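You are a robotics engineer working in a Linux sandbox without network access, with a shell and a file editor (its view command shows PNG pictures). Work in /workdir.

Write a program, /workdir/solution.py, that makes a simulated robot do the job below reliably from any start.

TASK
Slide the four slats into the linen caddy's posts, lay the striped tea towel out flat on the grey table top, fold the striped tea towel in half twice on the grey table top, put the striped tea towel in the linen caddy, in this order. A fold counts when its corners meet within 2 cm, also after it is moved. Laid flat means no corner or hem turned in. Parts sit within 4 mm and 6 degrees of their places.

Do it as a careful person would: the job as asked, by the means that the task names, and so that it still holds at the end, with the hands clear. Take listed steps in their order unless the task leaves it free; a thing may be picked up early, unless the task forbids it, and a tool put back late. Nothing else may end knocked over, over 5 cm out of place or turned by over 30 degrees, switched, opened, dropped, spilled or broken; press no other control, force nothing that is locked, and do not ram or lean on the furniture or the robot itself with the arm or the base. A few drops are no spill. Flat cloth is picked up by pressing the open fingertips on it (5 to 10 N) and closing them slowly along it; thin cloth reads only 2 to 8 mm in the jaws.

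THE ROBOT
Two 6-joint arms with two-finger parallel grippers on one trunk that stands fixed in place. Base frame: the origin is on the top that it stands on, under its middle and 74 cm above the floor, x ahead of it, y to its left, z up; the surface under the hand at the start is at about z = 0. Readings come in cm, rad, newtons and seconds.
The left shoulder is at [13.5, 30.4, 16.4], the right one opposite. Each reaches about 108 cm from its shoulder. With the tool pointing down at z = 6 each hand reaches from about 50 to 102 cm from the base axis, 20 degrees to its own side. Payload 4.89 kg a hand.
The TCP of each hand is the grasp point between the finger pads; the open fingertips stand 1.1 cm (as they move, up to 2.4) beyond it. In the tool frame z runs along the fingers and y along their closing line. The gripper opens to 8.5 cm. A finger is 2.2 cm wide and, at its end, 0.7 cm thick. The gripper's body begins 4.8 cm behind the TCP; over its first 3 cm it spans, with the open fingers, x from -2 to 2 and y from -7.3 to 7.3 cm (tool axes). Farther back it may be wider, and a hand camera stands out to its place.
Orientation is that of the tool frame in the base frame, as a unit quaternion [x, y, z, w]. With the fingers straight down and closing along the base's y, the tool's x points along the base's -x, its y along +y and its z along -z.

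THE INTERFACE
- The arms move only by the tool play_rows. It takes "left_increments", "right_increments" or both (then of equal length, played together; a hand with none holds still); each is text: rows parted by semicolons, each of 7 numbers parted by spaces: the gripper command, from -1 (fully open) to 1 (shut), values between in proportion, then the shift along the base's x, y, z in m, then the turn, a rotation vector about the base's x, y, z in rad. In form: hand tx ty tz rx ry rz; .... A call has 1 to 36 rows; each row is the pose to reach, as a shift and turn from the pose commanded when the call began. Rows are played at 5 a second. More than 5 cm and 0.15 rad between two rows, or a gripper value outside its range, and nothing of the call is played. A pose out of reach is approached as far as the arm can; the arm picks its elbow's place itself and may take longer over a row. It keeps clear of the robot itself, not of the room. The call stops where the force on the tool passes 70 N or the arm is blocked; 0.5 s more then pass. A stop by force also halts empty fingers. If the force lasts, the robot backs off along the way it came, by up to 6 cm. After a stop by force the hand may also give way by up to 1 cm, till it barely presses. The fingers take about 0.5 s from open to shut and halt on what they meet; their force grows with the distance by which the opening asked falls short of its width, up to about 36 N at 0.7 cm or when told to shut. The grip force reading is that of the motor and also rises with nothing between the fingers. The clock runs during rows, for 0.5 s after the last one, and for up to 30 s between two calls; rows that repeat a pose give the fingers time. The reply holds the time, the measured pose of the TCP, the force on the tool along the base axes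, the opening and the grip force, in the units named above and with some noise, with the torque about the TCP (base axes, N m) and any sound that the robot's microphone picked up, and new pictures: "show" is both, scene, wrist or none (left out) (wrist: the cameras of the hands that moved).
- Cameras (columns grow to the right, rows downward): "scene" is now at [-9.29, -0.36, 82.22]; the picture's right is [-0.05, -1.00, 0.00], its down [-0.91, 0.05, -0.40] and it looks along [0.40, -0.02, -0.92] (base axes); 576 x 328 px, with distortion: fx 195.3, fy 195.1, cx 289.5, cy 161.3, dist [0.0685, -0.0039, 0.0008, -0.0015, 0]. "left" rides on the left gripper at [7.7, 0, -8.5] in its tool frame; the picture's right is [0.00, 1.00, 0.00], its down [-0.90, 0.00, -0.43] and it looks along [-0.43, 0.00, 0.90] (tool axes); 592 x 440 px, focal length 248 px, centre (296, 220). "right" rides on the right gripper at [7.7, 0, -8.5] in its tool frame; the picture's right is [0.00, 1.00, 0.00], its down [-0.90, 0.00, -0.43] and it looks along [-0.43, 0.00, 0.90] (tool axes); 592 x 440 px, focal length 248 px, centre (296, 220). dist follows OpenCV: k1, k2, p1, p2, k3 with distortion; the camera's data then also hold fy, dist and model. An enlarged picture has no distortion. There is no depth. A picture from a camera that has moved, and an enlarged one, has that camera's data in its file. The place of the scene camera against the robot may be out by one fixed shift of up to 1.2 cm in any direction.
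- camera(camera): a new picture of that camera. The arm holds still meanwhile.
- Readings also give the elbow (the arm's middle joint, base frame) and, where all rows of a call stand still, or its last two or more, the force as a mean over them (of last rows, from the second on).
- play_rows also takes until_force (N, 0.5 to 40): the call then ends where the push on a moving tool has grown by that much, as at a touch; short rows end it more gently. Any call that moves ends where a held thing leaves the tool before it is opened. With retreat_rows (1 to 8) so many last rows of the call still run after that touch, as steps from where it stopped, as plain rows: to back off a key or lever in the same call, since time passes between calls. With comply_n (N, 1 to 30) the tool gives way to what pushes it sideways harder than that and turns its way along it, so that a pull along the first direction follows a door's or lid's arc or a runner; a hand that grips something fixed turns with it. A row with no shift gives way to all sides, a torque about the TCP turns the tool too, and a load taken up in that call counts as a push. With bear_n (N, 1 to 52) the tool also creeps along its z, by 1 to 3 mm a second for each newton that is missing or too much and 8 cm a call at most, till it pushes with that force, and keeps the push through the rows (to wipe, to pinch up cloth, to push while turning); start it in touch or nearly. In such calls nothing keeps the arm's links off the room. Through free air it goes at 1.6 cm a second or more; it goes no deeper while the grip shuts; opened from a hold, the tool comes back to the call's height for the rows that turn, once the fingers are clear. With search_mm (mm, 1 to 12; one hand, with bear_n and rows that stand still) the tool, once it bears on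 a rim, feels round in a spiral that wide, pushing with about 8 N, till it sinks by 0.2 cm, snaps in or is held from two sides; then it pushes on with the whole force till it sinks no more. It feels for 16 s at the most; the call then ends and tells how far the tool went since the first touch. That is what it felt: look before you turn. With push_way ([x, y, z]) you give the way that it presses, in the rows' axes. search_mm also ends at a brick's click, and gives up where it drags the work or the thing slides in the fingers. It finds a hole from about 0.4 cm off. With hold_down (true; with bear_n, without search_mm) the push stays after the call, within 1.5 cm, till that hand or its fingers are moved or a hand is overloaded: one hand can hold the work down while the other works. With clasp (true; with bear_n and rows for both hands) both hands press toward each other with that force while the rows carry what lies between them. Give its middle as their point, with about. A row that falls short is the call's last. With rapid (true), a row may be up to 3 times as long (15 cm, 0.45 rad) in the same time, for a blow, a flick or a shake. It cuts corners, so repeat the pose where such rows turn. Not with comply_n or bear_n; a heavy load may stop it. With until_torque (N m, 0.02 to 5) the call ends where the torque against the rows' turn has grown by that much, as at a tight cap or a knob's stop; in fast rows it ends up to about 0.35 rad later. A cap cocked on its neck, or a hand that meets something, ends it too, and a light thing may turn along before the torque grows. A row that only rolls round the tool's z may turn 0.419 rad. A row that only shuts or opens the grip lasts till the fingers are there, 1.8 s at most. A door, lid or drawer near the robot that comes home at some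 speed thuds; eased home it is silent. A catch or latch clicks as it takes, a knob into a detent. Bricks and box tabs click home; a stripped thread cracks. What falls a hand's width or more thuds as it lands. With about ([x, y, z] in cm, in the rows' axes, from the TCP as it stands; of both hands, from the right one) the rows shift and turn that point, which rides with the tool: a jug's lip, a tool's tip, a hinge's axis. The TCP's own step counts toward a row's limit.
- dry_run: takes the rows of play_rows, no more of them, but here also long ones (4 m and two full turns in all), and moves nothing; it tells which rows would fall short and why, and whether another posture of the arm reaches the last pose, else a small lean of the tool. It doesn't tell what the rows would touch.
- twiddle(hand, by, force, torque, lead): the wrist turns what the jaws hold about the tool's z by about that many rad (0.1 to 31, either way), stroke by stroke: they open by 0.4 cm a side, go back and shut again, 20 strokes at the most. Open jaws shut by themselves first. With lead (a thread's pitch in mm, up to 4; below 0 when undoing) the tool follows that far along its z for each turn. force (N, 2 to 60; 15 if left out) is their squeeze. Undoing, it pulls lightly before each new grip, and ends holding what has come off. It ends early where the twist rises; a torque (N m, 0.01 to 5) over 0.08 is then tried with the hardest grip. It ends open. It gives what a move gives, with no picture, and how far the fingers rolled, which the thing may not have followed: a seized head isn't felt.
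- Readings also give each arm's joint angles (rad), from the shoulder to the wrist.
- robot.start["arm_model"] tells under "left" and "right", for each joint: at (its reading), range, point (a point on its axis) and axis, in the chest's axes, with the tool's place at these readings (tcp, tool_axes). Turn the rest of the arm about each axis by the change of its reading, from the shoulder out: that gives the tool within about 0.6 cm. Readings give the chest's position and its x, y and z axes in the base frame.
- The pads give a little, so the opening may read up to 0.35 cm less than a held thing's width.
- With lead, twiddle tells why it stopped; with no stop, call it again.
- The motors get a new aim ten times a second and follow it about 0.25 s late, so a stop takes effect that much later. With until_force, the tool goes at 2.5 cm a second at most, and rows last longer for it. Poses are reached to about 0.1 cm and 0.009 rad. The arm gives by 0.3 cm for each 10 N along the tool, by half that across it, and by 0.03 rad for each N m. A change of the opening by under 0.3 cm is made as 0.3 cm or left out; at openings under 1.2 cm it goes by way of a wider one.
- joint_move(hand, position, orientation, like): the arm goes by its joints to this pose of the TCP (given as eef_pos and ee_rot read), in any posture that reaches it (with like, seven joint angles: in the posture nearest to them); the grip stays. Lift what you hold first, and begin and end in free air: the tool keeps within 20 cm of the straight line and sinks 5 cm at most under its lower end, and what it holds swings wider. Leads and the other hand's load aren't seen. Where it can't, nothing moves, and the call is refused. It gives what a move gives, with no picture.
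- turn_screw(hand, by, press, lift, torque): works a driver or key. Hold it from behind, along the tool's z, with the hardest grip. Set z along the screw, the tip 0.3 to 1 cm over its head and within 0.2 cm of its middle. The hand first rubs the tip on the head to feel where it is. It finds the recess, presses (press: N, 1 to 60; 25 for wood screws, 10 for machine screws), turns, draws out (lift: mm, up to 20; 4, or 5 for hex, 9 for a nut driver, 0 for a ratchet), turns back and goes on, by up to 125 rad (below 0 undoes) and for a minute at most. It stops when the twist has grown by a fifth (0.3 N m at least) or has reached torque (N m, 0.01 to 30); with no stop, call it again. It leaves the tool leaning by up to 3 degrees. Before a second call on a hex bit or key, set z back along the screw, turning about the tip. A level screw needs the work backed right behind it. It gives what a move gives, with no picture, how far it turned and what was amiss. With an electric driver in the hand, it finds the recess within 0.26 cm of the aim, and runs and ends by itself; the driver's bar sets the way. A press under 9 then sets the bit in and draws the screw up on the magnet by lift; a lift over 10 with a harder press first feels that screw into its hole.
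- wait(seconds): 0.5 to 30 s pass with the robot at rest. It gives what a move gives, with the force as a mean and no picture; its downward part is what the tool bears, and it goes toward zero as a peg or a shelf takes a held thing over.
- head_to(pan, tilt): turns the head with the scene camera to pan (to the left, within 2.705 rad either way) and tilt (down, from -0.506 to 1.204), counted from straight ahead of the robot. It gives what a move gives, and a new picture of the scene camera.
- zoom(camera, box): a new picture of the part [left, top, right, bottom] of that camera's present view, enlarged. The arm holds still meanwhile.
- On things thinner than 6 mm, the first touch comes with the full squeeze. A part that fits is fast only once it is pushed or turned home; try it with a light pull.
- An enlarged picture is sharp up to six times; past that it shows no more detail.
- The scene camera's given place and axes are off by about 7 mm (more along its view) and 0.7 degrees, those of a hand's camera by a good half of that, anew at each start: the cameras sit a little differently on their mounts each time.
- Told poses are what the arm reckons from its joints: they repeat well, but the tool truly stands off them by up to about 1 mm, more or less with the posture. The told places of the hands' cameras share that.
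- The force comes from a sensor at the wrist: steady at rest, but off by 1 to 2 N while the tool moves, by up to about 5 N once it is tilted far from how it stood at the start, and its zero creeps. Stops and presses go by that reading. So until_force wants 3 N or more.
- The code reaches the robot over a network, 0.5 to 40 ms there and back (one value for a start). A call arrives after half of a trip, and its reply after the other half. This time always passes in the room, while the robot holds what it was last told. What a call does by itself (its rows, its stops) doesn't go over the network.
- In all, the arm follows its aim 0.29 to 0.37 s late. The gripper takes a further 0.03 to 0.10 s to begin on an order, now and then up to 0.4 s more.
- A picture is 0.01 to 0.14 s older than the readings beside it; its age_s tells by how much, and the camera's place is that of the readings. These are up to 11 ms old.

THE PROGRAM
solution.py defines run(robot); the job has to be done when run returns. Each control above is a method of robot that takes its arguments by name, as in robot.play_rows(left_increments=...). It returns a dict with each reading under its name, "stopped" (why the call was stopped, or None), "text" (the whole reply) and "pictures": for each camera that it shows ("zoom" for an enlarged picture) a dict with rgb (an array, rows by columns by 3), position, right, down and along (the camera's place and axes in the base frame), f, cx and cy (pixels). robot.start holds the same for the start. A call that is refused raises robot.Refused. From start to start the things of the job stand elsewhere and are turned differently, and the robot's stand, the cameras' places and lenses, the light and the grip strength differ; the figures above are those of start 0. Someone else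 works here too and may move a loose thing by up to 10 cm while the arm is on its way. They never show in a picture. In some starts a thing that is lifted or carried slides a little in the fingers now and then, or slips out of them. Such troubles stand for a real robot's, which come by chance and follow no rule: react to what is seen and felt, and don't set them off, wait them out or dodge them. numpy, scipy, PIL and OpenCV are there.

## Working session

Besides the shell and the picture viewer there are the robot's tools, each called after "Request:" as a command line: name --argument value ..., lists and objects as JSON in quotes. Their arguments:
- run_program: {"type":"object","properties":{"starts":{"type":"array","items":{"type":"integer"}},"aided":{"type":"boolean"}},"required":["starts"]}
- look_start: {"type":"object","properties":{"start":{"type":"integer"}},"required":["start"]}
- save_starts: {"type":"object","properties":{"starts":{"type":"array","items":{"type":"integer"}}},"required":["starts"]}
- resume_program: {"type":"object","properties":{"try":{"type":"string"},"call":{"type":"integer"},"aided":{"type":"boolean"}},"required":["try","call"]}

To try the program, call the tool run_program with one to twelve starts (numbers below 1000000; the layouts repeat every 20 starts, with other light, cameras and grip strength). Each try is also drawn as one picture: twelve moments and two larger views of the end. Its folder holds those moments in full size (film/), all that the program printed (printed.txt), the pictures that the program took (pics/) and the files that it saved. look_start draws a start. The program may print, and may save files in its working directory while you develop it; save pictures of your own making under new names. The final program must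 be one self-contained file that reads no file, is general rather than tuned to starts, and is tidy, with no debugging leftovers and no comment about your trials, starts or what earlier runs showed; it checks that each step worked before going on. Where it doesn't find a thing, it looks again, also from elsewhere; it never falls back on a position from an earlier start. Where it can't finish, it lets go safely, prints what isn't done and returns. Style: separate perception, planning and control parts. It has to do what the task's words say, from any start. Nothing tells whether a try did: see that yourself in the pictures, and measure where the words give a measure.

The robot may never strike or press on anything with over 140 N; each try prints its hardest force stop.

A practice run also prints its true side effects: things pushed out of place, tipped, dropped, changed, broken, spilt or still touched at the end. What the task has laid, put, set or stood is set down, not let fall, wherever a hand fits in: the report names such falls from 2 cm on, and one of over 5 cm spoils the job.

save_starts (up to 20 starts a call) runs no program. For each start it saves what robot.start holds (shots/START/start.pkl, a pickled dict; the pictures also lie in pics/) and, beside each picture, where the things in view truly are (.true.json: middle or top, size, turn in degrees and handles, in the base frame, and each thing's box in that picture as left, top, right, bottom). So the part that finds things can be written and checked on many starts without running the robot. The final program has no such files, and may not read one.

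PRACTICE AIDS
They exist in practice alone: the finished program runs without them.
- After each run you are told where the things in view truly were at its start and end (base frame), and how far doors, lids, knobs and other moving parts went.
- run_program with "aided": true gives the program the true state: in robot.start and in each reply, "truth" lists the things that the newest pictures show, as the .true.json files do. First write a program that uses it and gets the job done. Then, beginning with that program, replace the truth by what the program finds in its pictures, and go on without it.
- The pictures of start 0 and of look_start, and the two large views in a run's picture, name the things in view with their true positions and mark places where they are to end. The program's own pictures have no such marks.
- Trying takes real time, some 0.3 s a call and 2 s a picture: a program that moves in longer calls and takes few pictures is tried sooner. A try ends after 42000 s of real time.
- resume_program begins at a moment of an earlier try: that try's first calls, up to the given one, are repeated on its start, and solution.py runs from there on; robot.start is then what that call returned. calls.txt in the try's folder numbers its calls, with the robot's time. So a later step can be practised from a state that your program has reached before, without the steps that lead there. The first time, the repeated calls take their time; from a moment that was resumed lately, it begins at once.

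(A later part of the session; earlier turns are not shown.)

```bash
cd /workdir; cat src/50_poses.py src/60_control.py src/70_survey.py
```

```text
# ======================================================================================
# Planning: poses and paths of the hands
# ======================================================================================

def hand_pose(place, yaw, pitch=0.0):
    """Fingers down, the camera looking toward yaw; a positive pitch makes it look more steeply."""
    return Pose(np.array(place, float), spin(yaw) * Rotation.from_rotvec([0.0, pitch, 0.0]) * FINGERS_DOWN)


def viewpoint(target, yaw, pitch, stand_off):
    """The pose from which a hand's camera sees the target beside the fingers."""
    turn = hand_pose(target, yaw, pitch).turn
    return Pose(target - turn.apply(stand_off * CLEAR_SIGHT + CAMERA_PLACE), turn)


def tip_reach(width):
    """How far the fingertips stand beyond the TCP at this opening."""
    return FINGERTIP - 0.0243 * max(width - 1.07, 0.0) ** 2


def finger_skin(width):
    """Points on the fingers, in the tool frame; they get thicker toward the gripper's body."""
    heights = np.linspace(0.0, 7.0, 15)
    thickness = np.interp(heights, [2.0, 3.7, 5.0], [0.8, 1.5, 3.1])
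    return np.array([[x * FINGER_HALF_WIDTH, side * (width / 2 + part * thick), tip_reach(width) - height]
                     for height, thick in zip(heights, thickness)
                     for x, side, part in itertools.product((-1, 0, 1), (-1, 1), np.linspace(0, 1, 6))])


def arm_heading(hand, place):
    offset = np.asarray(place)[:2] - ARM_BASE[hand]
    return heading(offset) + SIDE[hand] * np.arcsin(min(WRIST_OFFSET / np.linalg.norm(offset), 1.0))


def wrist_angle(hand, place, yaw):
    return wrap(yaw - arm_heading(hand, place))


def easier_yaw(hand, place, yaw):
    """Of the two yaws with the same closing line, the one that twists the wrist less."""
    return yaw if abs(wrist_angle(hand, place, yaw)) <= np.pi / 2 else wrap(yaw + np.pi)


def reach_to_spare(hand, place):
    """How much farther out a hand could go at this height, with its fingers down."""
    stretched = np.sqrt(max(ARM_LENGTH ** 2 - (place[2] + 7.0) ** 2, 0.0)) + 10.0
    return np.hypot(stretched, WRIST_OFFSET) - distance(place[:2], ARM_BASE[hand])


def within_reach(hand, place):
    return distance(place[:2], ARM_BASE[hand]) > LEAST_REACH and reach_to_spare(hand, place) > 1.5


def yaw_and_lean(hand, pose):
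    """A hand's turn as a yaw inside the wrist's range and a lean."""
    turn = pose.turn * FINGERS_DOWN.inv()
    yaw = 2 * np.arctan2(*turn.as_quat()[2:])
    yaw = arm_heading(hand, pose.place) + wrist_angle(hand, pose.place, yaw)
    return np.r_[yaw, (spin(-yaw) * turn).as_rotvec()]


def eased(rows):
    """Fractions of a way that speed up and slow down, and never step farther than 1 / rows."""
    ramp = np.array([0.2, 0.5, 0.8] if rows > 3 else [0.5] if rows > 1 else [])
    steps = np.r_[ramp, np.ones(max(int(np.ceil(rows - 2 * ramp.sum())), 1)), ramp[::-1]]
    return np.cumsum(steps) / steps.sum()


def straight_paths(starts, goals, step):
    """Paths on which the hands arrive together, going at most so many cm in a row."""
    turns = {hand: (yaw_and_lean(hand, starts[hand]), yaw_and_lean(hand, goals[hand])) for hand in goals}
    rows = max(max(distance(starts[hand].place, goals[hand].place), 32 * distance(*turns[hand])) for hand in goals)
    paths = {hand: [] for hand in goals}
    for part, (hand, (first, last)) in itertools.product(eased(rows / step), turns.items()):
        yaw, *lean = first + part * (last - first)
        place = starts[hand].place + part * (goals[hand].place - starts[hand].place)
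        paths[hand].append(Pose(place, spin(yaw) * Rotation.from_rotvec(lean) * FINGERS_DOWN))
    return paths


def paths_through(starts, stages, step):
    paths = {hand: [] for hand in stages[0]}
    for before, stage in zip([starts, *stages], stages):
        for hand, path in straight_paths(before, stage, step).items():
            paths[hand] += path
    return paths


def raised(pose, height):
    return pose.shifted(max(height - pose.place[2], 0.0) * UP)


# ======================================================================================
# Control
# ======================================================================================

MOST_ROWS = 36
CLEAR_HEIGHT = 13.0


class Setback(Exception):
    """A step has not worked; the message says what is amiss."""


class Arms:
    """Moves the two hands and keeps track of what they were last told."""

    def __init__(self, robot):
        self.robot = robot
        self.reading = robot.start
        self.aims = {hand: self.pose(hand) for hand in HANDS}
        self.widths = {hand: min(self.opening(hand), FULL_OPENING) for hand in HANDS}

    def pose(self, hand):
        return Pose(np.array(self.reading[f"{hand}_eef_pos"]), Rotation.from_quat(self.reading[f"{hand}_ee_rot"]))

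    def force(self, hand):
        return np.array(self.reading[f"{hand}_wrist_force"])

    def torque(self, hand):
        return np.array(self.reading[f"{hand}_wrist_torque"])

    def opening(self, hand):
        return float(self.reading[f"{hand}_opening"])

    def row(self, hand, pose, width):
        aim = self.aims[hand]
        numbers = [1 - 2 * width / FULL_OPENING, *(pose.place - aim.place) / 100,
                   *(pose.turn * aim.turn.inv()).as_rotvec()]
        return " ".join(f"{number:.5f}" for number in numbers)

    def follow(self, paths, widths=None, **options):
        """Play paths of equal length, with an opening for each row; returns why they stopped, if so."""
        count = len(next(iter(paths.values())))
        widths = {hand: [self.widths[hand]] * count for hand in paths} | (widths or {})
        for first in range(0, count, MOST_ROWS):
            rows = range(first, min(first + MOST_ROWS, count))
            texts = {f"{hand}_increments": "; ".join(self.row(hand, path[k], widths[hand][k]) for k in rows)
                     for hand, path in paths.items()}
            try:
                self.reading = self.robot.play_rows(**texts, **options)
            except self.robot.Refused as refusal:
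                raise Setback(f"a move was refused: {refusal}") from refusal
            stopped = self.reading["stopped"] or ("out of reach" in self.reading["text"] and "a pose is out of reach")
            for hand, path in paths.items():
                self.aims[hand] = self.pose(hand) if stopped else path[rows[-1]]
                self.widths[hand] = widths[hand][rows[-1]]
            if stopped:
                return stopped
        return None

    def complete(self, paths, width):
        widths = None if width is None else {hand: [width] * len(path) for hand, path in paths.items()}
        stopped = self.follow(paths, widths)
        if stopped:
            raise Setback(stopped)

    def move(self, *stages, step=4.5, width=None):
        """Go straight to each set of poses in turn."""
        self.complete(paths_through(self.aims, stages, step), width)

    def lead(self, *stances, step=2.5, width=None):
        """Take up each of these stances in turn."""
        self.complete(stance_paths([stances[0].of(self.aims), *stances], step), width)

    def travel(self, goals, height=CLEAR_HEIGHT, **options):
        """Go to these poses by a way that keeps above this height."""
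        over = {hand: raised(goal, height) for hand, goal in goals.items()}
        stages = [over, goals] if any(goal.place[2] < height - 0.5 for goal in goals.values()) else [goals]
        if any(self.aims[hand].place[2] < height - 0.5 for hand in goals):
            stages.insert(0, {hand: raised(self.aims[hand], height) for hand in goals})
        self.move(*stages, **options)

    def trim(self, hand, goal):
        """Take out what is left between a hand and its goal."""
        for _ in range(3):
            pose = self.pose(hand)
            if distance(pose.place[:2], goal.place[:2]) < 0.03 and (pose.turn * goal.turn.inv()).magnitude() < 0.003:
                break
            self.aims[hand] = pose
            self.move({hand: goal})

    def shift(self, hands, shift, step=4.5):
        self.move({hand: self.aims[hand].shifted(shift) for hand in hands}, step=step)

    def grip(self, hands, width):
        self.follow({hand: [self.aims[hand]] for hand in hands}, {hand: [width] for hand in hands})

    def rest(self, seconds=0.5):
        self.reading = self.robot.wait(seconds=seconds)

    def push(self, hand, shift, force, step=0.3):
        """Go slowly until the push has grown by this force; tells whether it did."""
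        start = self.aims[hand]
        parts = np.linspace(0, 1, int(np.ceil(np.linalg.norm(shift) / step)) + 1)[1:]
        stopped = self.follow({hand: [start.shifted(part * np.asarray(shift)) for part in parts]}, until_force=force)
        if stopped:
            self.aims[hand] = start.shifted(unit(shift) * ((self.pose(hand).place - start.place) @ unit(shift)))
        return bool(stopped)


class Cameras:
    """Takes enlarged pictures, corrected for how each hand camera truly sits on its mount."""

    def __init__(self, robot, arms):
        self.robot = robot
        self.arms = arms
        self.whole = {name: View.of(picture) for name, picture in robot.start["pictures"].items()}
        self.corrections = {name: np.zeros(6) for name in self.whole}

    def look(self, name, points):
        """A picture of the part of the camera's view that holds these points."""
        whole = self.whole[name]
        if name in HANDS:
            mount = Pose(CAMERA_PLACE, Rotation.from_matrix(CAMERA_AXES.T))
            whole = replace(whole, camera=self.arms.pose(name) * mount)
        pixels = whole.pixels(points)
        low = np.clip(pixels.min(axis=0) - 8, 0, whole.size - 100)
        high = np.clip(pixels.max(axis=0) + 8, low + 60, whole.size)
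        reply = self.robot.zoom(camera=name, box=[int(edge) for edge in (*low, *high)])
        return View.of(reply["pictures"]["zoom"]).remounted(self.corrections[name])


# ======================================================================================
# The job: keeping track of the caddy
# ======================================================================================

OUT_OF_SIGHT = {LEFT: hand_pose([58.0, 30.0, 36.0], 0.0), RIGHT: hand_pose([58.0, -12.0, 36.0], 0.0)}
OUT_OF_THE_WAY = {LEFT: hand_pose([48.0, 54.0, 30.0], 0.0), RIGHT: hand_pose([48.0, -42.0, 30.0], 0.0)}
WORK_AREA = block((45.0, -3.0), (30.0, 62.0), POST_TOP)


class CaddyWatch:
    """Knows where the caddy is, which of its sides are filled, and where the loose slats are."""

    def __init__(self, arms, cameras):
        self.arms, self.cameras = arms, cameras
        self.caddy = None
        self.filled = set()
        self.loose = []

    def seated(self, caddy=None):
        return [slots(caddy or self.caddy)[side] for side in sorted(self.filled)]

    def overview(self):
        self.arms.travel(OUT_OF_SIGHT)
        return self.cameras.look("scene", WORK_AREA)

    def view_from(self, hand, pose, points):
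        self.arms.travel(OUT_OF_THE_WAY | {hand: pose})
        self.arms.rest()
        return self.cameras.look(hand, points)

    def search(self):
        """Find the caddy roughly: from the head, or failing that from a hand."""
        caddy = spot_caddy(self.overview())
        for y in (10.0, 35.0, -15.0):
            caddy = caddy or spot_caddy(self.view_from(LEFT, viewpoint([45.0, y, 0.0], 0.0, 0.1, 46.0), WORK_AREA))
        if caddy is None:
            raise Setback("the caddy is not to be seen")
        self.caddy = self.turned_like_before(caddy)

    def turned_like_before(self, caddy):
        before = self.caddy.pose.yaw if self.caddy else 0.0
        return caddy.at(Pose(caddy.pose.place, spin(before + wrap(caddy.pose.yaw - before, np.pi))))

    def surroundings(self):
        return self.caddy.pose.outward(block((0.0, 0.0), CADDY_HALF + 2.5, POST_TOP))

    def sighting(self, view, freedom, least=0.75):
        """The caddy fitted to a picture, from where it was or else from where it is spotted."""
        for spot in (lambda _: self.caddy, spot_caddy):
            guess = spot(view)
            if guess is not None:
                guess = self.turned_like_before(guess)
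                fit = fit_body([view], guess, freedom, [*self.seated(guess), *self.loose])
                if fit.agreement > least:
                    return fit
        return None

    def viewpoints(self, hand):
        """Poses round the caddy from which this hand sees it; those farther aside come first."""
        for aside, yaw, side in itertools.product((15.0, 6.0), (0.0, -np.pi / 2, -np.pi / 4), (1, -1)):
            yaw *= SIDE[hand]
            pose = viewpoint(self.caddy.pose.place + at_height(side * aside * left_of(direction(yaw)), 3.0), yaw, 0.1, 36.0)
            if within_reach(hand, pose.place) and distance(pose.place, OUT_OF_THE_WAY[OTHER[hand]].place) > 20.0:
                yield pose

    def calibrate(self, hand):
        """Look at the caddy from several sides to learn how this hand's camera is mounted."""
        correction = self.cameras.corrections[hand] = np.zeros(6)
        views = [self.view_from(hand, pose, self.surroundings()) for pose in itertools.islice(self.viewpoints(hand), 4)]
        for least in (0.5, 0.75):
            fits = [self.sighting(view.remounted(correction), NEARLY_ON_TABLE, least) for view in views]
            sightings = [replace(fit.matches[0], view=view) for view, fit in zip(views, fits) if fit]
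            correction, caddy, error = calibrate(sightings, self.caddy)
        if len(sightings) < 3 or error > 0.6:
            raise Setback(f"the {hand} camera's views of the caddy don't agree")
        self.cameras.corrections[hand], self.caddy = correction, caddy

    def measure(self, hand=LEFT, aside=0.0):
        """Look at the caddy from above and take its place from that."""
        for _ in range(2):
            pose = viewpoint(self.caddy.pose.place + [0.0, aside, 3.0], 0.0, 0.1, 38.0)
            view = self.view_from(hand, pose, self.surroundings())
            fit = self.sighting(view, ON_TABLE)
            if fit:
                self.caddy = fit.body
                return view
            self.search()
        raise Setback("the caddy can't be made out clearly")

    def check_slats(self):
        """Measure the caddy and forget every slat that isn't where it should be."""
        view = self.measure(aside=5.0)
        for side in sorted(self.filled):
            slot = slots(self.caddy)[side]
            others = [self.caddy, *self.loose, *(slots(self.caddy)[other] for other in self.filled - {side})]
            fit = fit_body([view], slot, ON_TABLE / 20, others, 5)
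            if fit.agreement < 0.5 or not fit.body.pose.near(slot.pose, SLAT_THICKNESS + 0.2, 0.1):
                self.filled.remove(side)
        if self.loose:
            view = self.cameras.look(LEFT, np.concatenate([slat.corners() for slat in self.loose]))
            fits = [fit_body([view], slat, ON_TABLE / 10, self.beside(slat), 5) for slat in self.loose]
            self.loose = [slat for slat, fit in zip(self.loose, fits) if fit.agreement > 0.5]

    def beside(self, slat):
        return [self.caddy, *self.seated(), *(other for other in self.loose if other is not slat)]

    def missing(self):
        """The lengths of the slats that aren't accounted for."""
        return set(Counter(map(slat_length, slots(self.caddy))) - Counter(map(slat_length, self.seated() + self.loose)))

    def inspect(self, place, yaw):
        """Look for slats round a place, from above it and from both sides of this direction."""
        middle, yaw = at_height(place, 2.0), easier_yaw(LEFT, place, yaw)
        poses = [viewpoint(middle + at_height(aside * left_of(direction(yaw))), yaw, 0.1, 40.0)
                 for aside in np.linspace(-18.0, 18.0, 13)]
        poses = [pose for pose in poses if within_reach(LEFT, pose.place)]
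        if len(poses) < 5:
            return
        above = min(poses[2:-2], key=lambda pose: distance(pose.place, middle))
        views = [self.view_from(LEFT, pose, block(place, (18.0, 18.0), POST_TOP))
                 for pose in (poses[0], above, poses[-1])]
        while self.missing():
            found = find_slats(views, middle, self.caddy, self.seated() + self.loose, self.missing())
            known = len(self.filled) + len(self.loose)
            for slat in found:
                sides = {side for side, slot in enumerate(slots(self.caddy)) if sits_in(slat, slot)}
                self.filled |= sides
                self.loose += [] if sides or slat_length(slat) not in self.missing() else [slat]
            if len(self.filled) + len(self.loose) == known:
                break

    def take_stock(self, last_seen=None):
        """Account for all four slats, looking first where one was last seen and then everywhere."""
        self.check_slats()
        if self.missing() and last_seen is not None:
            self.inspect(last_seen.place, last_seen.yaw)
        if self.missing():
            known = [*self.seated(), *self.loose]
            patches = spot_green(self.overview())
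            patches.sort(key=lambda patch: any(slat.gap([at_height(patch[0], 3.0)]) < 3.0 for slat in known))
            for place, yaw in patches:
                if self.missing():
                    self.inspect(place, yaw)
```

```bash
cd /workdir; diff old/src_v5/74_towel.py src/74_towel.py; diff old/src_v5/54_towel_plans.py src/54_towel_plans.py; cat dev/y4.py dev/harness.py dev/common.py; cat build.sh
```

```text
7c7
< TUNE = dict(aside=4.7, sway=1.0, stow_aside=4.2, over=1.5)
---
> TUNE = dict(aside=4.7, bank=0.0, slack=0.0, stow_aside=4.2, over=1.5)
34,36c34,36
<     def pinch(self, poses, width=PINCH_OPENING):
<         """Press the open fingertips on the cloth and close them along it; tells whether they hold it."""
<         arms = self.arms
---
>     def pinch(self, poses):
>         """Press the open fingertips on the cloth and close them along it."""
>         arms, width = self.arms, PINCH_OPENING
45c45
<         return all(map(self.holds, poses))
---
>         self.check(poses)
75a76,84
>     def draw_in(self, rail, length):
>         """Press both hands' fingertips on the cloth and draw it toward the robot."""
>         self.arms.travel(replace(rail, z=1.8).poses(), height=7.0, width=1.5)
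>         for hand in HANDS:
>             self.touch(hand)
>         self.arms.shift(HANDS, -0.12 * UP)
>         self.arms.shift(HANDS, [-length, 0.0, 0.0], step=1.5)
>         self.arms.shift(HANDS, 4.0 * UP)
> 
140c149
<         for count in range(14):
---
>         for _ in range(10):
145c154
<                 ends = hem_ends(towel, self.room, farther=count % 3 == 0)
---
>                 ends = hem_ends(towel, self.room)
147,150c156,157
<                     self.take_hem(ends)
<                 else:
<                     self.take_up(towel)
<                 self.lay_out()
---
>                     self.take(ends)
>                 self.lay_out(ends or self.take_up(towel))
156,165c163,164
<     def take_hem(self, ends):
<         self.hands.pinch({hand: corner_pinch(hand, ends[hand]) for hand in HANDS})
<         for hand in HANDS:
<             if not self.hands.holds(hand):
<                 self.take_corner(hand, ends[hand])
< 
<     def take_corner(self, hand, corner):
<         if not (self.hands.pinch({hand: corner_pinch(hand, corner)})
<                 or self.hands.pinch({hand: corner_pinch(hand, corner, 1.2)}, CREASE_OPENING)):
<             raise Setback("the fingers don't get hold of the towel")
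---
>     def take(self, corners):
>         self.hands.pinch({hand: corner_pinch(hand, corner) for hand, corner in corners.items()})
168c167
<         """Draw the towel out by one corner, so that the other hand finds a second one."""
---
>         """Draw the towel out from corner to corner, until the hands hold the ends of a hem; returns the last hold."""
172c171
<         holder = choice[0]
---
>         first, second = choice[0], OTHER[choice[0]]
174,176c173,183
<         self.take_corner(*choice)
<         self.trail(holder)
<         corner = second_hold(self.look(OTHER[holder]), self.room, OTHER[holder], self.arms.aims[holder].place)
---
>         self.take(dict([choice]))
>         self.trail(first)
>         corner = self.take_another(second)
>         if leads_to(corner, self.arms.aims[first].place):
>             return {second: corner}
>         self.lay(inward_rails(self.room, self.stretch()))
>         self.arms.grip([first], PINCH_OPENING)
>         return {first: self.take_another(first)}
> 
>     def take_another(self, hand):
>         corner = second_hold(self.look(hand), self.room, hand, self.arms.aims[OTHER[hand]].place)
179c186,187
<         self.take_corner(OTHER[holder], corner)
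---
>         self.take({hand: corner})
>         return corner
194,195c202,203
<     def lay_out(self):
<         """Stretch the towel between the hands and draw it over the far edge onto the table."""
---
>     def stretch(self):
>         """Lift the towel, draw it taut between the hands and shake it out; returns their span."""
197c205
<         aloft = replace(hanging_rail(self.room, Rail.of(arms.aims).span - 1.0, 36.0), x=48.0, lean=0.0)
---
>         aloft = near_rail(self.room, Rail.of(arms.aims).span - 1.0, 48.0, 36.0)
202,206c210,229
<         beyond = hanging_rail(self.room, span - 0.4, 31.0)
<         hands.carry(beyond, step=3.0)
<         arms.rest()
<         hands.carry(replace(beyond, x=beyond.x - 2.0, z=18.0), spreading_rail(self.room, beyond.span))
<         hands.stroke_off(PINCH_OPENING, 4.5, 0.4)
---
>         return span - 0.4
> 
>     def lay(self, rails):
>         self.hands.carry(rails[0], step=3.0)
>         self.arms.rest()
>         self.hands.carry(*rails[1:])
> 
>     def lay_out(self, corners):
>         """Lay the towel out so that the flap beyond the fingers leads, and draw it smooth."""
>         span = self.stretch()
>         outward = sum(SIDE[hand] * corner.handedness * corner.score for hand, corner in corners.items()) < 0.0
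>         rails = (outward_rails if outward else inward_rails)(self.room, span)
>         self.lay(rails)
>         peek('lay')
>         self.arms.grip(HANDS, PINCH_OPENING)
>         peek('open')
>         if outward:
>             self.hands.draw_in(replace(rails[-1], x=rails[-1].x - 18.0, span=span - 4.0, lean=0.0), 10.0)
>         else:
>             self.hands.draw_in(replace(rails[-1], x=rails[-1].x - 2.0), 6.0)
212,213c235
<         hands.pinch(crease.poses(), CREASE_OPENING)
<         hands.check(HANDS)
---
>         hands.pinch(crease.poses())
215c237,242
<         beyond = hanging_rail(room, hands.tighten(0.4), 18.0)
---
>         peek('hang')
>         taut = hands.tighten(0.4)
>         for slack in (0.0, 0.5, 1.5, -0.3, TUNE['slack']):
>             hands.carry(replace(crease, z=18.0, span=taut - slack))
>             peek('hang%d' % (10 * slack + 10))
>         beyond = hanging_rail(room, taut - TUNE['slack'], 18.0)
267,268c294
<         self.hands.pinch({RIGHT: floor_pinch(towel, self.watch.caddy)}, CREASE_OPENING)
<         self.hands.check([RIGHT])
---
>         self.hands.pinch({RIGHT: floor_pinch(towel, self.watch.caddy)})
7,8c7,8
< PINCH_OPENING = 3.6
< PINCH_DEPTH = 1.2
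---
> PINCH_OPENING = 4.6
> PINCH_DEPTH = 5.6
11,12d10
< CREASE_OPENING = 4.6
< CREASE_ASIDE = 2.2
63a62
>     bank: float = 0.0
67,68c66,67
<         yaw, _, tilt = (poses[RIGHT].turn * FINGERS_DOWN.inv()).as_euler("ZYX")
<         return Hold(*poses[RIGHT].outward(FINGERTIP * UP), tilt, yaw)
---
>         yaw, bank, tilt = (poses[RIGHT].turn * FINGERS_DOWN.inv()).as_euler("ZYX")
>         return Hold(*poses[RIGHT].outward(FINGERTIP * UP), tilt, yaw, bank)
71c70
<         return {RIGHT: tips_at((self.x, self.y, self.z), Rotation.from_euler("ZX", [self.yaw, self.tilt]))}
---
>         return {RIGHT: tips_at((self.x, self.y, self.z), Rotation.from_euler("ZYX", [self.yaw, self.bank, self.tilt]))}
89,90c88,89
< def corner_pinch(hand, corner, deeper=0.0):
<     """A true corner is taken by its hem; any other is squeezed from both sides."""
---
> def corner_pinch(hand, corner):
>     """A pinch well inside a corner, since the jaws leave a crease that would turn the corner up."""
92c91
<         across = left_of(corner.hem) * np.sign(left_of(corner.hem) @ corner.edge)
---
>         across = corner.handedness * left_of(corner.hem)
95c94
<         place, yaw = corner.place + 2.0 * corner.inward, heading(corner.inward)
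---
>         place, yaw = corner.place + 4.5 * corner.inward, heading(corner.inward)
97,98c96
<     yaw += np.clip(twist, 0.1 - WRIST_RANGE, WRIST_RANGE - 0.1) - twist
<     return tip_pose(place + deeper * corner.inward, 0.0, yaw)
---
>     return tip_pose(place, 0.0, yaw + np.clip(twist, 0.1 - WRIST_RANGE, WRIST_RANGE - 0.1) - twist)
103c101
<     fingers = pose.outward(finger_skin(CREASE_OPENING))
---
>     fingers = pose.outward(finger_skin(PINCH_OPENING))
112c110
<     return corner.is_true and corner.hem @ unit(way) > 0.8 and -8.0 < np.linalg.norm(way) - TOWEL_LONG < 1.5
---
>     return corner.is_true and corner.hem @ unit(way) > 0.8 and -11.0 < np.linalg.norm(way) - TOWEL_LONG < 1.5
115,116c113,114
< def hem_ends(towel, room, farther):
<     """The two ends of a hem that lies open, one for each hand; of two clear hems, the nearer or the farther."""
---
> def hem_ends(towel, room):
>     """The two ends of a hem that lies open, one for each hand; clear corners and the farther hem are best."""
121,122c119,120
<     pairs.sort(key=lambda pair: pair[LEFT].place[0], reverse=farther)
<     return max(pairs, key=lambda pair: pair[LEFT].is_true and pair[RIGHT].is_true, default=None)
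---
>     return max(pairs, default=None,
>                key=lambda pair: (pair[LEFT].is_true and pair[RIGHT].is_true, pair[LEFT].place[0]))
150,156c148,152
< def spreading_rail(room, span):
<     """Where the held hem is laid, so that the towel lies on the table and the right hand can pinch it again."""
<     rail = replace(hanging_rail(room, span, 0.5), x=room.far - TOWEL_SHORT - 0.5, lean=0.0)
<     if span > TOWEL_LONG:
<         rail = replace(rail, x=min(rail.x + 4.0, 37.0))
<     while (distance(rail.poses()[RIGHT].place[:2], ARM_BASE[RIGHT]) < PINCH_RADIUS + 2.0
<            and rail.y - span / 2 > room.right + 5.0):
---
> def near_rail(room, span, x, height):
>     """A stance on the robot's side of the table, so far to the right that the right arm isn't cramped."""
>     rail = replace(hanging_rail(room, span, height), x=x, lean=0.0)
>     while (distance(rail.poses()[RIGHT].place[:2], ARM_BASE[RIGHT]) < PINCH_RADIUS
>            and rail.y - span / 2 > room.right + 4.0 and rail.y + span / 2 > -20.0):
160a157,168
> def inward_rails(room, span):
>     """The way on which a hanging towel is drawn over the far edge onto the table, its flap laid toward the robot."""
>     beyond, end = hanging_rail(room, span, 31.0), near_rail(room, span, room.far - 26.0, 4.8)
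>     return [beyond, replace(beyond, x=beyond.x - 2.0, z=16.0), end, replace(end, z=3.0), replace(end, x=end.x + 3.0, z=0.8)]
> 
> 
> def outward_rails(room, span):
>     """The way on which a hanging towel is laid out away from the robot, until its flap hangs over the far edge."""
>     start, end = near_rail(room, span, max(room.far - 34.0, 31.0), 27.0), hanging_rail(room, span, 4.8)
>     return [start, replace(end, x=room.far - 4.0), replace(end, x=room.far), replace(end, x=room.far - 0.5, z=1.0)]
> 
> 
165,166c173,174
<     turn = heading(left - right) - np.pi / 2 + np.clip(0.8 * towel.skew() - 0.002, -0.012, 0.012)
<     return Rail(*(left + right) / 2, 0.0, distance(left, right) - 2 * CREASE_ASIDE, turn)
---
>     turn = heading(left - right) - np.pi / 2
>     return Rail(*(left + right) / 2, 0.0, distance(left, right) - 2 * PINCH_ASIDE, turn)
189,191c197,199
<     arch = [(0.2, 10.0, 0.6, 0.0), (0.5, 18.5, 0.0, -3.0), (0.8, 13.0, -0.5, -2.0), (0.96, 5.0, -1.0, 1.2)]
<     return [Hold(hold.x + part * (laid.x - hold.x) + TUNE['sway'] * sway, hold.y + part * (laid.y - hold.y), height, tilt)
<             for part, height, tilt, sway in arch] + [laid]
---
>     arch = [(0.2, 10.0, 0.6, 0.0), (0.5, 18.5, 0.0, 0.0), (0.7, 15.0, -0.9, 0.5), (0.85, 11.0, -1.25, 1.0), (0.96, 6.0, -1.15, 0.0)]
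>     return [Hold(hold.x + part * (laid.x - hold.x), hold.y + part * (laid.y - hold.y), height, tilt, 0.0, TUNE['bank'] * bank)
>             for part, height, tilt, bank in arch] + [laid]
T0 = time.time()
def closeups(f, place):
    f.watch.view_from(RIGHT, viewpoint(at_height(place - [3, 3]), 0.0, 0.15, 28.0), block(place - [3, 3], (7, 8), 0))
def peek(tag=''):
    s = SPY[0]; p = np.array(s.last['right_eef_pos']); tip = Pose(p, Rotation.from_quat(s.last['right_ee_rot'])).outward(FINGERTIP * UP); log('TEST', tag, tip, s.last['right_opening'])
    if tag.startswith(('lay', 'open', 'hang')) and tag != 'hanging': SPY[1].look('scene', block((p[0] - 5, -30), (20, 26), 5))
    elif tag in ('hanging', 'wall', 'in'): SPY[1].look('scene', np.r_[block(p, (15, 18), 0), [p + [0, 0, 5]]])
    else: SPY[1].look(RIGHT, SPY[1].arms.pose(RIGHT).outward(block((-1, 0), (8, 7), 0.1) + [0, 0, 3]))
def go(robot):
    arms, cams, watch, f = begin(robot)
    arms.grip(HANDS, 2.2)
    watch.search(); watch.calibrate(RIGHT)
    for h in HANDS: log('CORR', h, *cams.corrections[h])
    stage('slats')
    look = f.look
    def timed(*a):
        if time.time() - T0 > 30 * 60: raise SystemError('too slow')
        return look(*a)
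    f.look = timed
    TUNE['bank'] = [0.0, -0.6][seed() % 2]; TUNE['aside'] = [4.7, 6.2][seed() // 2 % 2]; TUNE['slack'] = [0.0, 0.5, 1.2][seed() // 4 % 3]; log('TEST', TUNE)
    t = f.spread(); log('TEST skew', t.skew()); stage('flat')
    t = f.fold_lengthwise(t); stage('fold1')
    t = f.fold_across(t); stage('fold2')


# ---------------- development harness ----------------
import pickle, time, sys, traceback, os
np.set_printoptions(precision=2, suppress=True, linewidth=200)
_LOG = open('log.txt', 'w', buffering=1)
def log(*a): print(*a, file=_LOG)
class Spy:
    def __init__(s, robot):
        s._r = robot; s.start = robot.start; s.Refused = robot.Refused; s.n = 0; s.last = robot.start; s.truth = robot.start.get('truth')
    def __getattr__(s, name):
        f = getattr(s._r, name)
        def call(**kw):
            who = '/'.join(fr.name for fr in traceback.extract_stack()[:-1] if fr.filename == traceback.extract_stack()[-1].filename and fr.name not in ('run', 'follow', 'traced', '<listcomp>', '<dictcomp>', '<genexpr>', '<lambda>'))[-48:]
            try: r = f(**kw)
            except Exception as e:
                log('REFUSED', who, name, repr(e)[:300]); raise
            s.n += 1
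            if 'clock' in r:
                s.last = r
                hs = [h for h in HANDS if h + '_increments' in kw] or (HANDS if name != 'dry_run' else [])
                log('#%d t=%.1f %s' % (s.n, r['clock'], who), *['| %s %s y%.1f F%s T%s op%s' % (h[0], r[h + '_eef_pos'], np.degrees(wrap(Pose(0, Rotation.from_quat(r[h + '_ee_rot'])).yaw + np.pi)), r[h + '_wrist_force'], r[h + '_wrist_torque'], r[h + '_opening']) for h in hs], ('STOP ' + r['stopped'][:90]) if r['stopped'] else '')
                extra = [l for l in r['text'].split('\n') if not l.startswith(('clock', 'left_', 'right_', 'chest', 'head', 'stopped', 'left joints', 'right joints'))]
                if extra: log('  NOTE', *extra)
            for cam, pic in (r.get('pictures') or {}).items():
                s.truth = r.get('truth')
                pickle.dump(dict(pic=pic, cam=kw.get('camera'), who=who, truth=s.truth, last={k: v for k, v in s.last.items() if k not in ('pictures', 'text', 'truth')}), open('snap_%03d.pkl' % s.n, 'wb'))
                log('#%d PIC %s %s' % (s.n, kw.get('camera'), who), *[(t['own_corners'], t['lies_open'], t['top_z']) for t in s.truth or [] if 'own_corners' in t and SHOW_TOWEL])
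            return r
        return call
SHOW_TOWEL = False
def brief(x):
    if isinstance(x, Pose): return 'P(%s y%.2f)' % (x.place.round(2), np.degrees(x.yaw))
    if isinstance(x, Body): return 'B' + brief(x.pose) + str(np.degrees(x.pose.turn.as_euler('ZYX'))[1:].round(1))
    if isinstance(x, Fit): return 'Fit(%s a=%.2f n=%d)' % (brief(x.body), x.agreement, sum(m.expected for m in x.matches))
    if isinstance(x, dict): return '{' + ', '.join('%s: %s' % (k, brief(v)) for k, v in x.items()) + '}'
    if isinstance(x, (list, tuple)): return '[' + ', '.join(brief(v) for v in x[:8]) + ']'
    if isinstance(x, np.ndarray): return str(x.round(2).tolist()) if x.size <= 16 else 'arr%s' % (x.shape,)
    if isinstance(x, (float, np.floating)): return '%.3f' % x
    if x is None or isinstance(x, (str, int, bool, np.bool_)): return str(x)
    if hasattr(x, '__dataclass_fields__') and not isinstance(x, (View, EdgeMatches, Grid)): return type(x).__name__ + '(' + ', '.join(brief(getattr(x, k)) for k in x.__dataclass_fields__) + ')'
    return type(x).__name__
def trace(owner, *names):
    for name in names:
        f = globals().get(name) if owner is None else getattr(owner, name, None)
        if f is None: continue
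        def make(f, name):
            def traced(*a, **k):
                t = time.process_time()
                try: r = f(*a, **k)
                except Setback as e:
                    log('  !', name, 'SETBACK', e); raise
                log('  >', name, brief(r)[:600], '(%.1fs)' % (time.process_time() - t)); return r
            return traced
        if owner is None: globals()[name] = make(f, name)
        else: setattr(owner, name, make(f, name))
def prepared(robot):
    spy = Spy(robot)
    if set(spy.start.get('pictures') or {}) != {'scene', 'left', 'right'} or 'left_eef_pos' not in spy.start:
        st = dict(spy.wait(seconds=0.5)); st['pictures'] = {c: spy.camera(camera=c)['pictures'][c] for c in ('left', 'right', 'scene')}; st['truth'] = spy.truth; spy.start = st
    return spy
def seed():
    import re
    return int(re.findall(r'start(\d+)', os.getcwd())[-1])
SHOW_TOWEL = True
N = int(os.path.basename(os.getcwd())[:3])
trace(None, 'find_room', 'hem_ends', 'first_hold', 'second_hold', 'overhang_in'); trace(ClothHands, 'tighten', 'pinch')
def describe(t, tag):
    log('TOWEL', tag, 'area %.2f' % (t.area / TOWEL_LONG / TOWEL_SHORT), 'size', t.size(), 'uneven %.1f' % t.unevenness(), 'oblong', t.oblong().round(1).tolist(), [(c.place.round(1).tolist(), round(float(c.score), 2)) for c in t.corners if c.score > 0.3]); return t
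_look = TowelFolder.look
TowelFolder.look = lambda self, *a: describe(_look(self, *a), '')
def true_corners(robot):
    return np.array([t['own_corners'] for t in robot.truth if 'own_corners' in t][0])
def true_overhang(view, room, x):
    c = true_corners(SPY[0]); c = c[(c[:, 1] < room.right + 2) & (c[:, 2] < 4)]
    if not len(c): return 2.8
    o = np.sign(room.right - c[:, 1]) * np.hypot(room.right - c[:, 1], 1.1 * np.minimum(c[:, 2] - 0.1, 0))
    log('TEST overhang', o); return o.mean()
def peek(tag=''):
    s = SPY[0]; p = np.array(s.last['right_eef_pos']); log('TEST', tag, Hold.of({RIGHT: Pose(p, Rotation.from_quat(s.last['right_ee_rot']))}).poses()[RIGHT].outward(FINGERTIP * UP), s.last['right_opening'])
    SPY[1].look('scene', np.r_[block(p - [3, 0, 0], (15, 18), 0), [p + [0, 0, 5]]])
SPY = []
def run(robot):
    try: go(robot)
    except Setback as e: print('FAILED', e)
def begin(robot):
    robot = prepared(robot); SPY.append(robot); arms = Arms(robot); cams = Cameras(robot, arms); watch = CaddyWatch(arms, cams)
    SPY.append(cams)
    return arms, cams, watch, TowelFolder(arms, cams, watch)
def stage(name): log('STAGE', name, SPY[0].n)
#!/bin/bash
# usage: build.sh [experiment]   (no argument: the final program)
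cd /workdir
if [ -z "$1" ]; then cat src/*.py > solution.py; else cat src/*.py dev/harness.py dev/common.py dev/$1.py > solution.py; fi
python3 -m py_compile solution.py && wc -l solution.py
```

```bash
cd /workdir; cat dev/looks.py dev/peeks.py dev/rep.py dev/lp.sh dev/lg.sh; ls runs | tail -13; bash dev/lp.sh runs/060_start96 170 | tail -70
```

```text
import sys; sys.path.insert(0,'/workdir/dev')
from lib import *
import re
def corr(run):
    L=[l for l in open(f'/workdir/runs/{run}/log.txt') if l.startswith('CORR')]
    return {l.split()[1]:np.array(l.split()[2:],float) for l in L}
if __name__=='__main__':
  scale=float(sys.argv[1]); rows=[]
  for run in sys.argv[2:]:
    run=os.path.basename(run); s=int(run.split('start')[1]); ims=[]
    for p in pics(run,'look/overview'):
        r=rec(run,p); t,im=draw_towel(View.of(r['pic']).remounted(corr(run).get(r['cam'],np.zeros(6))),room_of(s),r['truth'],scale=scale)
        im=np.ascontiguousarray(im); cv2.putText(im,f'{s}:{p}',(2,12),0,.4,(0,255,255)); ims.append(im)
    rows.append(ims)
  n=max(map(len,rows)); n=min(n,int(1600/rows[0][0].shape[1]))
  mont([im for r in rows for im in r+[r[0]*0]*(-len(r)%n)],n,'/workdir/v/a.png')
import sys; sys.path.insert(0,'/workdir/dev')
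from lib import *
ims=[];names=[]
for a in sys.argv[3:]:
    run,lo,hi=a.split(':')
    for p in pics(run,sys.argv[2]):
        if int(lo)<=int(p)<=int(hi):
            im=rec(run,p)['pic']['rgb'][...,::-1]; w=1560//int(sys.argv[1]); ims.append(cv2.resize(im,(w,w*im.shape[0]//im.shape[1]),interpolation=cv2.INTER_AREA)); names.append(run.split('start')[1]+':'+p)
mont(ims,int(sys.argv[1]),'/workdir/v/a.png',1,names)
import glob,re,ast,numpy as np,sys
np.set_printoptions(precision=1,suppress=True,linewidth=200)
def rounds(run):
    R=[];S={};c=None;ob=None;tag=None;tune=None;n=0;looks=0
    for l in open(run+'/log.txt'):
        m=re.search(r'^#(\d+) PIC .*?(\(\[\[.*\))$',l.strip())
        if m:
            c=np.array(ast.literal_eval(m.group(2))[0]); n=int(m.group(1))
            if tag: S[('s_' if 'fold2' in S else '')+tag[0]]=(c,tag[1],n); tag=None
        if l.startswith('TOWEL'): ob=np.array(ast.literal_eval(re.search(r'oblong (\[\[.*?\]\])',l).group(1))); looks+=1
        if l.startswith('TEST {'): S={'tune':ast.literal_eval(l[5:])}; R.append(S); looks=0
        m=re.match(r'TEST (\w+) \[(.*?)\]',l)
        if m: tag=(m.group(1),np.array(m.group(2).split(),float))
        if l.startswith('STAGE'):
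            S[l.split()[1]]=(c,ob,n)
            if 'flat' in l: S['looks']=looks; S['i']=[int(np.argmin(np.linalg.norm(c[:,:2]-o,axis=1))) for o in ob]
    return R
def sp(q): return np.linalg.norm(q[:,None]-q,axis=-1).max()
f=lambda a:' '.join('(%.1f %.1f %.1f)'%tuple(p) for p in np.atleast_2d(a))
if __name__=='__main__':
  for run in sorted(glob.glob('/workdir/runs/'+sys.argv[1]+'*')):
    for S in rounds(run):
        if 'fold1' not in S: print(run[23:],'--'); continue
        i=S['i']; o=run[23:]
        for k in sys.argv[2:]:
            if k=='tune': o+=' '+str(list(S[k].values()))
            elif k=='looks': o+=' looks %d'%S[k]
            elif k not in S: continue
            elif k=='fold1': d=S[k][0][i]; o+=' face%d L%s R%s'%(i[0]%2,f(d[0]-d[1]),f(d[3]-d[2]))
            else:
                q=S[k][0][i]; ref=S[k][1] if S[k][1].ndim==1 else q[0]*[1,1,0]; o+=' |%s#%d %.1f %s'%(k,S[k][2],sp(q),f(q-ref))
        print(o)
#!/bin/bash
# compact: truth at pictures, targets, towel
grep -h "PIC\|TARGETS\|TOWEL\|STAGE\|NOTE\|TEST\|/grip\|beak/shift\|SETBACK" /workdir/runs/$1/log.txt | grep -v "prepared\|stops so far" | sed 's/PIC [a-z]* go//; s/\/look//g; s/ T\[[^]]*\]//g; s/ F\[[^]]*\]//g; s/array//g; s/t=[0-9.]* go//' | uniq -f2 | cut -c1-${2:-170}
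#!/bin/bash
# lg.sh run from to
awk -v a=$2 -v b=$3 '/^#/{n=substr($1,2)+0} n>=a&&n<=b' /workdir/runs/$1/log.txt | grep -v "peek" | sed 's/ T\[[^]]*\]//g; s/stopped in row//; s/the force on the tool changed.*//' | cut -c1-${4:-210}
059_start95
060_start100
060_start101
060_start102
060_start103
060_start104
060_start105
060_start106
060_start107
060_start96
060_start97
060_start98
060_start99grep: /workdir/runs/runs/060_start96/log.txt: No such file or directory
```

```bash
cd /workdir; bash dev/lg.sh 060_start96 20 400 200 | tail -60; python3 dev/looks.py 0.36 runs/060_start96 runs/060_start97 runs/060_start98 runs/060_start99
```

```text
#109 t=246.4 go/spread/lay_out/draw_in/touch/push | r [48.06, -46.12, 2.59] y90.0 F[0.0, 0.3, 1.3] op1.52 STOP  8 (right hand): 
#110 t=247.4 go/spread/lay_out/draw_in/touch/push | r [48.06, -46.12, 2.59] y90.0 F[0.3, 0.5, 1.1] op1.48 STOP  2 (right hand): 
#111 t=248.4 go/spread/lay_out/draw_in/touch/push | r [48.07, -46.12, 2.59] y90.0 F[0.1, 0.6, 1.2] op1.48 STOP  2 (right hand): 
#112 t=249.2 go/spread/lay_out/draw_in/shift/move/complete | l [48.16, -16.69, 2.38] y-90.2 F[0.1, 0.9, 2.6] op1.55 | r [48.07, -46.12, 2.58] y90.0 F[-0.1, 0.6, 2.5] op1.48 
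#113 t=251.8 go/spread/lay_out/draw_in/shift/move/complete | l [38.16, -16.68, 2.39] y-90.2 F[2.0, 0.4, 2.3] op1.52 | r [38.11, -46.12, 2.56] y90.0 F[1.6, 0.4, 3.8] op1.48 
#114 t=252.7 go/spread/lay_out/draw_in/shift/move/complete | l [38.08, -16.66, 6.26] y-90.2 F[0.0, 0.6, -1.1] op1.55 | r [38.07, -46.12, 6.47] y90.0 F[0.7, 0.3, -0.2] op1.52 
#115 t=257.9 /spread/timed/look/overview/travel/move/complete | l [47.98, 53.92, 29.98] y-0.2 F[0.1, 0.5, -0.7] op8.51 | r [49.23, -33.63, 44.38] y0.0 F[0.3, 0.6, -0.4] op8.51 
#116 t=258.9 go/spread/timed/look/overview/rest | l [47.98, 53.9, 29.99] y-0.2 F[0.0, 0.3, -0.8] op8.51 | r [49.24, -33.64, 44.38] y0.0 F[0.3, 0.4, -0.2] op8.51 
#117 PIC right go/spread/timed/look/overview/look ([[68.5, -17.4, -1.0], [66.6, -16.6, -5.6], [64.2, -56.8, 0.2], [37.2, -45.7, 1.7]], 0.61, 3.2)
TOWEL  area 0.55 size [ 8.53 44.58 29.25 37.82] uneven 2.8 oblong [[59.1, -17.3], [66.2, -12.5], [64.2, -57.1], [36.6, -47.6]] [([36.5, -47.3], 0.51), ([64.1, -56.9], 1.01)]
  > hem_ends None (0.0s)
  > first_hold [right, Corner([64.14, -56.95], [0.4, 0.92], [-0.98, 0.18], 1.008, 1.000)] (0.0s)
#118 t=261.1 go/spread/take_up/travel/move/complete | l [47.99, 53.89, 29.99] y-0.3 F[0.1, 0.3, -0.7] op8.51 | r [47.95, -42.04, 29.98] y0.1 F[0.3, 0.7, 0.2] op8.51 
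#119 t=264.9 o/spread/take_up/take/pinch/travel/move/complete | r [59.87, -52.72, 3.9] y66.2 F[0.3, 0.7, 0.4] op4.62 
#120 t=267.1 go/spread/take_up/take/pinch/touch/push | r [59.9, -52.72, 2.3] y66.2 F[-0.3, 0.6, 1.8] op4.62 STOP  8 (right hand): 
#121 t=274.8 go/spread/take_up/take/pinch | r [59.81, -52.73, 2.54] y66.2 F[-0.2, 0.2, 5.2] op0.55 
#122 t=276.3 go/spread/take_up/take/pinch/shift/move/complete | r [59.81, -52.76, 4.4] y66.2 F[0.2, 0.5, -0.1] op0.22 
  > pinch None (0.0s)
#123 t=277.1 go/spread/take_up/trail/travel/move/complete | l [47.98, 53.9, 29.98] y-0.2 F[0.2, 0.4, -0.5] op8.51 
#124 t=282.4 go/spread/take_up/trail/move/complete | r [43.89, -10.38, 57.44] y90.0 F[0.1, 0.2, -0.2] op0.22 
#125 t=285.4 go/spread/take_up/trail/shake | r [43.93, -10.41, 57.43] y90.0 F[0.2, 0.4, -0.6] op0.22 
#126 t=287.4 go/spread/take_up/trail/shake/rest | l [47.98, 53.87, 29.94] y-0.2 F[0.3, 0.2, -0.4] op8.51 | r [43.92, -10.4, 57.41] y90.0 F[0.0, 0.4, -0.6] op0.22 
#127 t=293.0 go/spread/take_up/trail/move/complete | r [43.91, -64.37, 3.07] y90.0 F[0.3, 0.9, 1.1] op0.22 
#128 t=297.5 another/timed/look/overview/travel/move/complete | l [49.25, -13.67, 44.42] y-0.2 F[0.1, 0.7, -0.8] op8.51 
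#129 t=298.5 ad/take_up/take_another/timed/look/overview/rest | l [49.27, -13.64, 44.4] y-0.2 F[0.1, 0.7, -0.8] op8.51 | r [43.92, -64.34, 3.03] y90.0 F[0.4, 0.6, 1.2] op0.22 
#130 PIC left ad/take_up/take_another/timed/look/overview/look ([[43.2, -18.4, 0.4], [44.8, -25.9, 0.4], [45.7, -62.5, 1.4], [43.9, -51.5, 0.1]], 0.3, 4.2)
TOWEL  area 0.31 size [11.17 50.32  4.13 43.1 ] uneven 5.2 oblong [[35.1, -26.5], [43.6, -19.2], [45.7, -69.5], [41.6, -69.1]] [([43.5, -19.3], 1.04)]
  > second_hold Corner([43.5, -19.3], [0.57, -0.82], [-0.77, -0.63], 1.043, 1.000) (0.0s)
#131 t=302.3 _up/take_another/take/pinch/travel/move/complete | l [40.08, -24.39, 3.93] y-55.3 F[0.3, 0.8, -0.8] op4.59 
#132 t=304.3 pread/take_up/take_another/take/pinch/touch/push | l [40.1, -24.41, 2.52] y-55.3 F[0.0, 0.1, 1.2] op4.62 STOP  7 (left hand): 
#133 t=312.4 go/spread/take_up/take_another/take/pinch | l [40.14, -24.36, 2.73] y-55.7 F[-0.1, -0.4, 1.9] op0.41 
#134 t=313.8 e_up/take_another/take/pinch/shift/move/complete | l [40.12, -24.36, 4.64] y-55.7 F[0.0, 0.4, -1.3] op0.3 
  > pinch None (0.1s)
#135 t=318.2 go/spread/lay_out/stretch/move/complete | l [47.97, -11.79, 38.44] y-90.2 F[0.2, -0.4, -1.0] op0.3 | r [47.92, -50.94, 38.43] y90.0 F[0.4, 0.6, -0.6] op0.22 
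#136 t=319.3 go/spread/lay_out/stretch/tighten/rest | l [47.96, -11.82, 38.41] y-90.2 F[0.2, -0.2, -0.9] op0.3 | r [47.92, -50.97, 38.43] y90.0 F[0.4, 0.6, -0.6] op0.22 
#137 t=320.1 read/lay_out/stretch/tighten/carry/lead/complete | l [48.04, -11.42, 38.36] y-90.2 F[-0.3, 0.4, -0.5] op0.3 | r [47.93, -51.4, 38.41] y90.0 F[0.4, 0.8, -0.3] op0.22 
#138 t=320.9 read/lay_out/stretch/tighten/carry/lead/complete | l [47.99, -10.98, 38.38] y-90.2 F[-0.2, 0.1, -0.4] op0.3 | r [47.97, -51.75, 38.42] y90.0 F[0.5, 1.0, -0.3] op0.22 
#139 t=321.8 read/lay_out/stretch/tighten/carry/lead/complete | l [47.94, -10.62, 38.38] y-90.2 F[0.2, 0.2, -0.8] op0.3 | r [47.89, -52.13, 38.42] y90.0 F[0.3, 0.8, -0.2] op0.22 
#140 t=322.6 read/lay_out/stretch/tighten/carry/lead/complete | l [47.92, -10.22, 38.37] y-90.2 F[0.1, -2.2, -0.2] op0.3 | r [47.89, -52.5, 38.41] y90.0 F[0.6, 2.4, -0.3] op0.22 
  > tighten 42.463 (0.0s)
#141 t=323.4 go/spread/lay_out/stretch/carry/lead/complete | l [47.98, -10.61, 38.41] y-90.2 F[0.7, 0.0, -1.0] op0.3 | r [47.87, -52.2, 38.36] y90.0 F[0.0, 0.6, 0.0] op0.22 
#142 t=326.5 go/spread/lay_out/stretch/shake | l [48.01, -10.64, 38.44] y-90.2 F[0.0, 0.1, -1.2] op0.3 | r [47.93, -52.13, 38.42] y90.0 F[0.4, 0.7, -0.3] op0.22 
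#143 t=328.5 go/spread/lay_out/stretch/shake/rest | l [47.93, -10.63, 38.38] y-90.2 F[0.1, 0.6, -1.0] op0.3 | r [47.92, -52.13, 38.39] y90.0 F[0.0, 0.7, -0.6] op0.22 
#144 t=331.1 go/spread/lay_out/lay/carry/lead/complete | l [32.56, -16.17, 29.41] y-90.2 F[0.8, -0.3, -1.1] op0.3 | r [32.54, -58.07, 29.43] y90.0 F[0.3, 1.3, -0.1] op0.22 
#145 t=332.2 go/spread/lay_out/lay/rest | l [32.57, -16.16, 29.41] y-90.2 F[0.8, -0.5, -1.0] op0.3 | r [32.56, -58.06, 29.42] y90.0 F[0.2, 1.4, -0.1] op0.22 
#146 t=337.8 go/spread/lay_out/lay/carry/lead/complete | l [66.1, -10.65, 3.43] y-90.2 F[0.1, -0.9, 1.1] op0.3 | r [66.12, -52.62, 3.68] y90.0 F[0.7, 0.8, 6.6] op0.22 
TEST lay [ 66.13 -52.62   1.23] 0.22
#148 t=339.9 go/spread/lay_out/grip | l [66.1, -10.62, 3.41] y-90.2 F[0.3, 0.4, 0.0] op4.55 | r [66.15, -52.58, 3.76] y89.8 F[0.1, 0.7, -0.4] op4.59 
TEST open [ 66.16 -52.58   1.31] 4.59
#150 t=342.6 go/spread/lay_out/draw_in/travel/move/complete | l [48.09, -12.61, 4.17] y-90.2 F[0.3, 0.9, -0.1] op1.48 | r [48.04, -50.6, 4.23] y90.0 F[0.1, 0.1, 0.1] op1.48 
#151 t=344.8 go/spread/lay_out/draw_in/touch/push | l [48.14, -12.64, 2.39] y-90.2 F[0.2, 0.7, 0.9] op1.48 STOP  8 (left hand): 
#152 t=346.9 go/spread/lay_out/draw_in/touch/push | r [48.06, -50.6, 2.39] y90.0 F[0.3, 0.4, 0.7] op1.48 STOP  8 (right hand): 
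#153 t=348.0 go/spread/lay_out/draw_in/touch/push | r [48.06, -50.6, 2.39] y90.0 F[0.3, 0.1, 0.7] op1.48 STOP  2 (right hand): 
#154 t=349.0 go/spread/lay_out/draw_in/touch/push | r [48.06, -50.6, 2.39] y90.0 F[0.2, 0.3, 0.6] op1.48 STOP  2 (right hand): 
#155 t=349.8 go/spread/lay_out/draw_in/shift/move/complete | l [48.15, -12.64, 2.39] y-90.2 F[0.2, 0.7, 2.6] op1.48 | r [48.06, -50.6, 2.39] y89.8 F[-0.1, 1.0, 2.7] op1.48 
#156 t=352.4 go/spread/lay_out/draw_in/shift/move/complete | l [38.12, -12.65, 2.38] y-90.1 F[2.1, 1.0, 2.4] op1.48 | r [37.99, -50.57, 2.4] y90.0 F[2.1, 1.0, 3.1] op1.48 
#157 t=353.3 go/spread/lay_out/draw_in/shift/move/complete | l [38.09, -12.59, 6.23] y-90.2 F[0.2, 0.7, -0.8] op1.48 | r [37.95, -50.54, 6.26] y89.8 F[0.1, 0.2, -0.6] op1.48 
#158 t=358.3 /spread/timed/look/overview/travel/move/complete | l [48.0, 53.91, 29.97] y-0.3 F[0.5, 0.1, -0.2] op8.47 | r [49.22, -33.55, 44.42] y-0.1 F[-0.1, -0.2, -0.6] op8.51 
#159 t=359.3 go/spread/timed/look/overview/rest | l [48.0, 53.91, 29.97] y-0.3 F[0.2, 0.1, -0.1] op8.47 | r [49.22, -33.56, 44.42] y0.0 F[0.4, -0.1, -0.6] op8.51 
#160 PIC right go/spread/timed/look/overview/look ([[68.4, -23.6, -73.0], [65.8, -48.2, -73.9], [66.3, -41.8, -71.8], [77.5, -27.9, -73.9]], 0.23, -68.4)
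```

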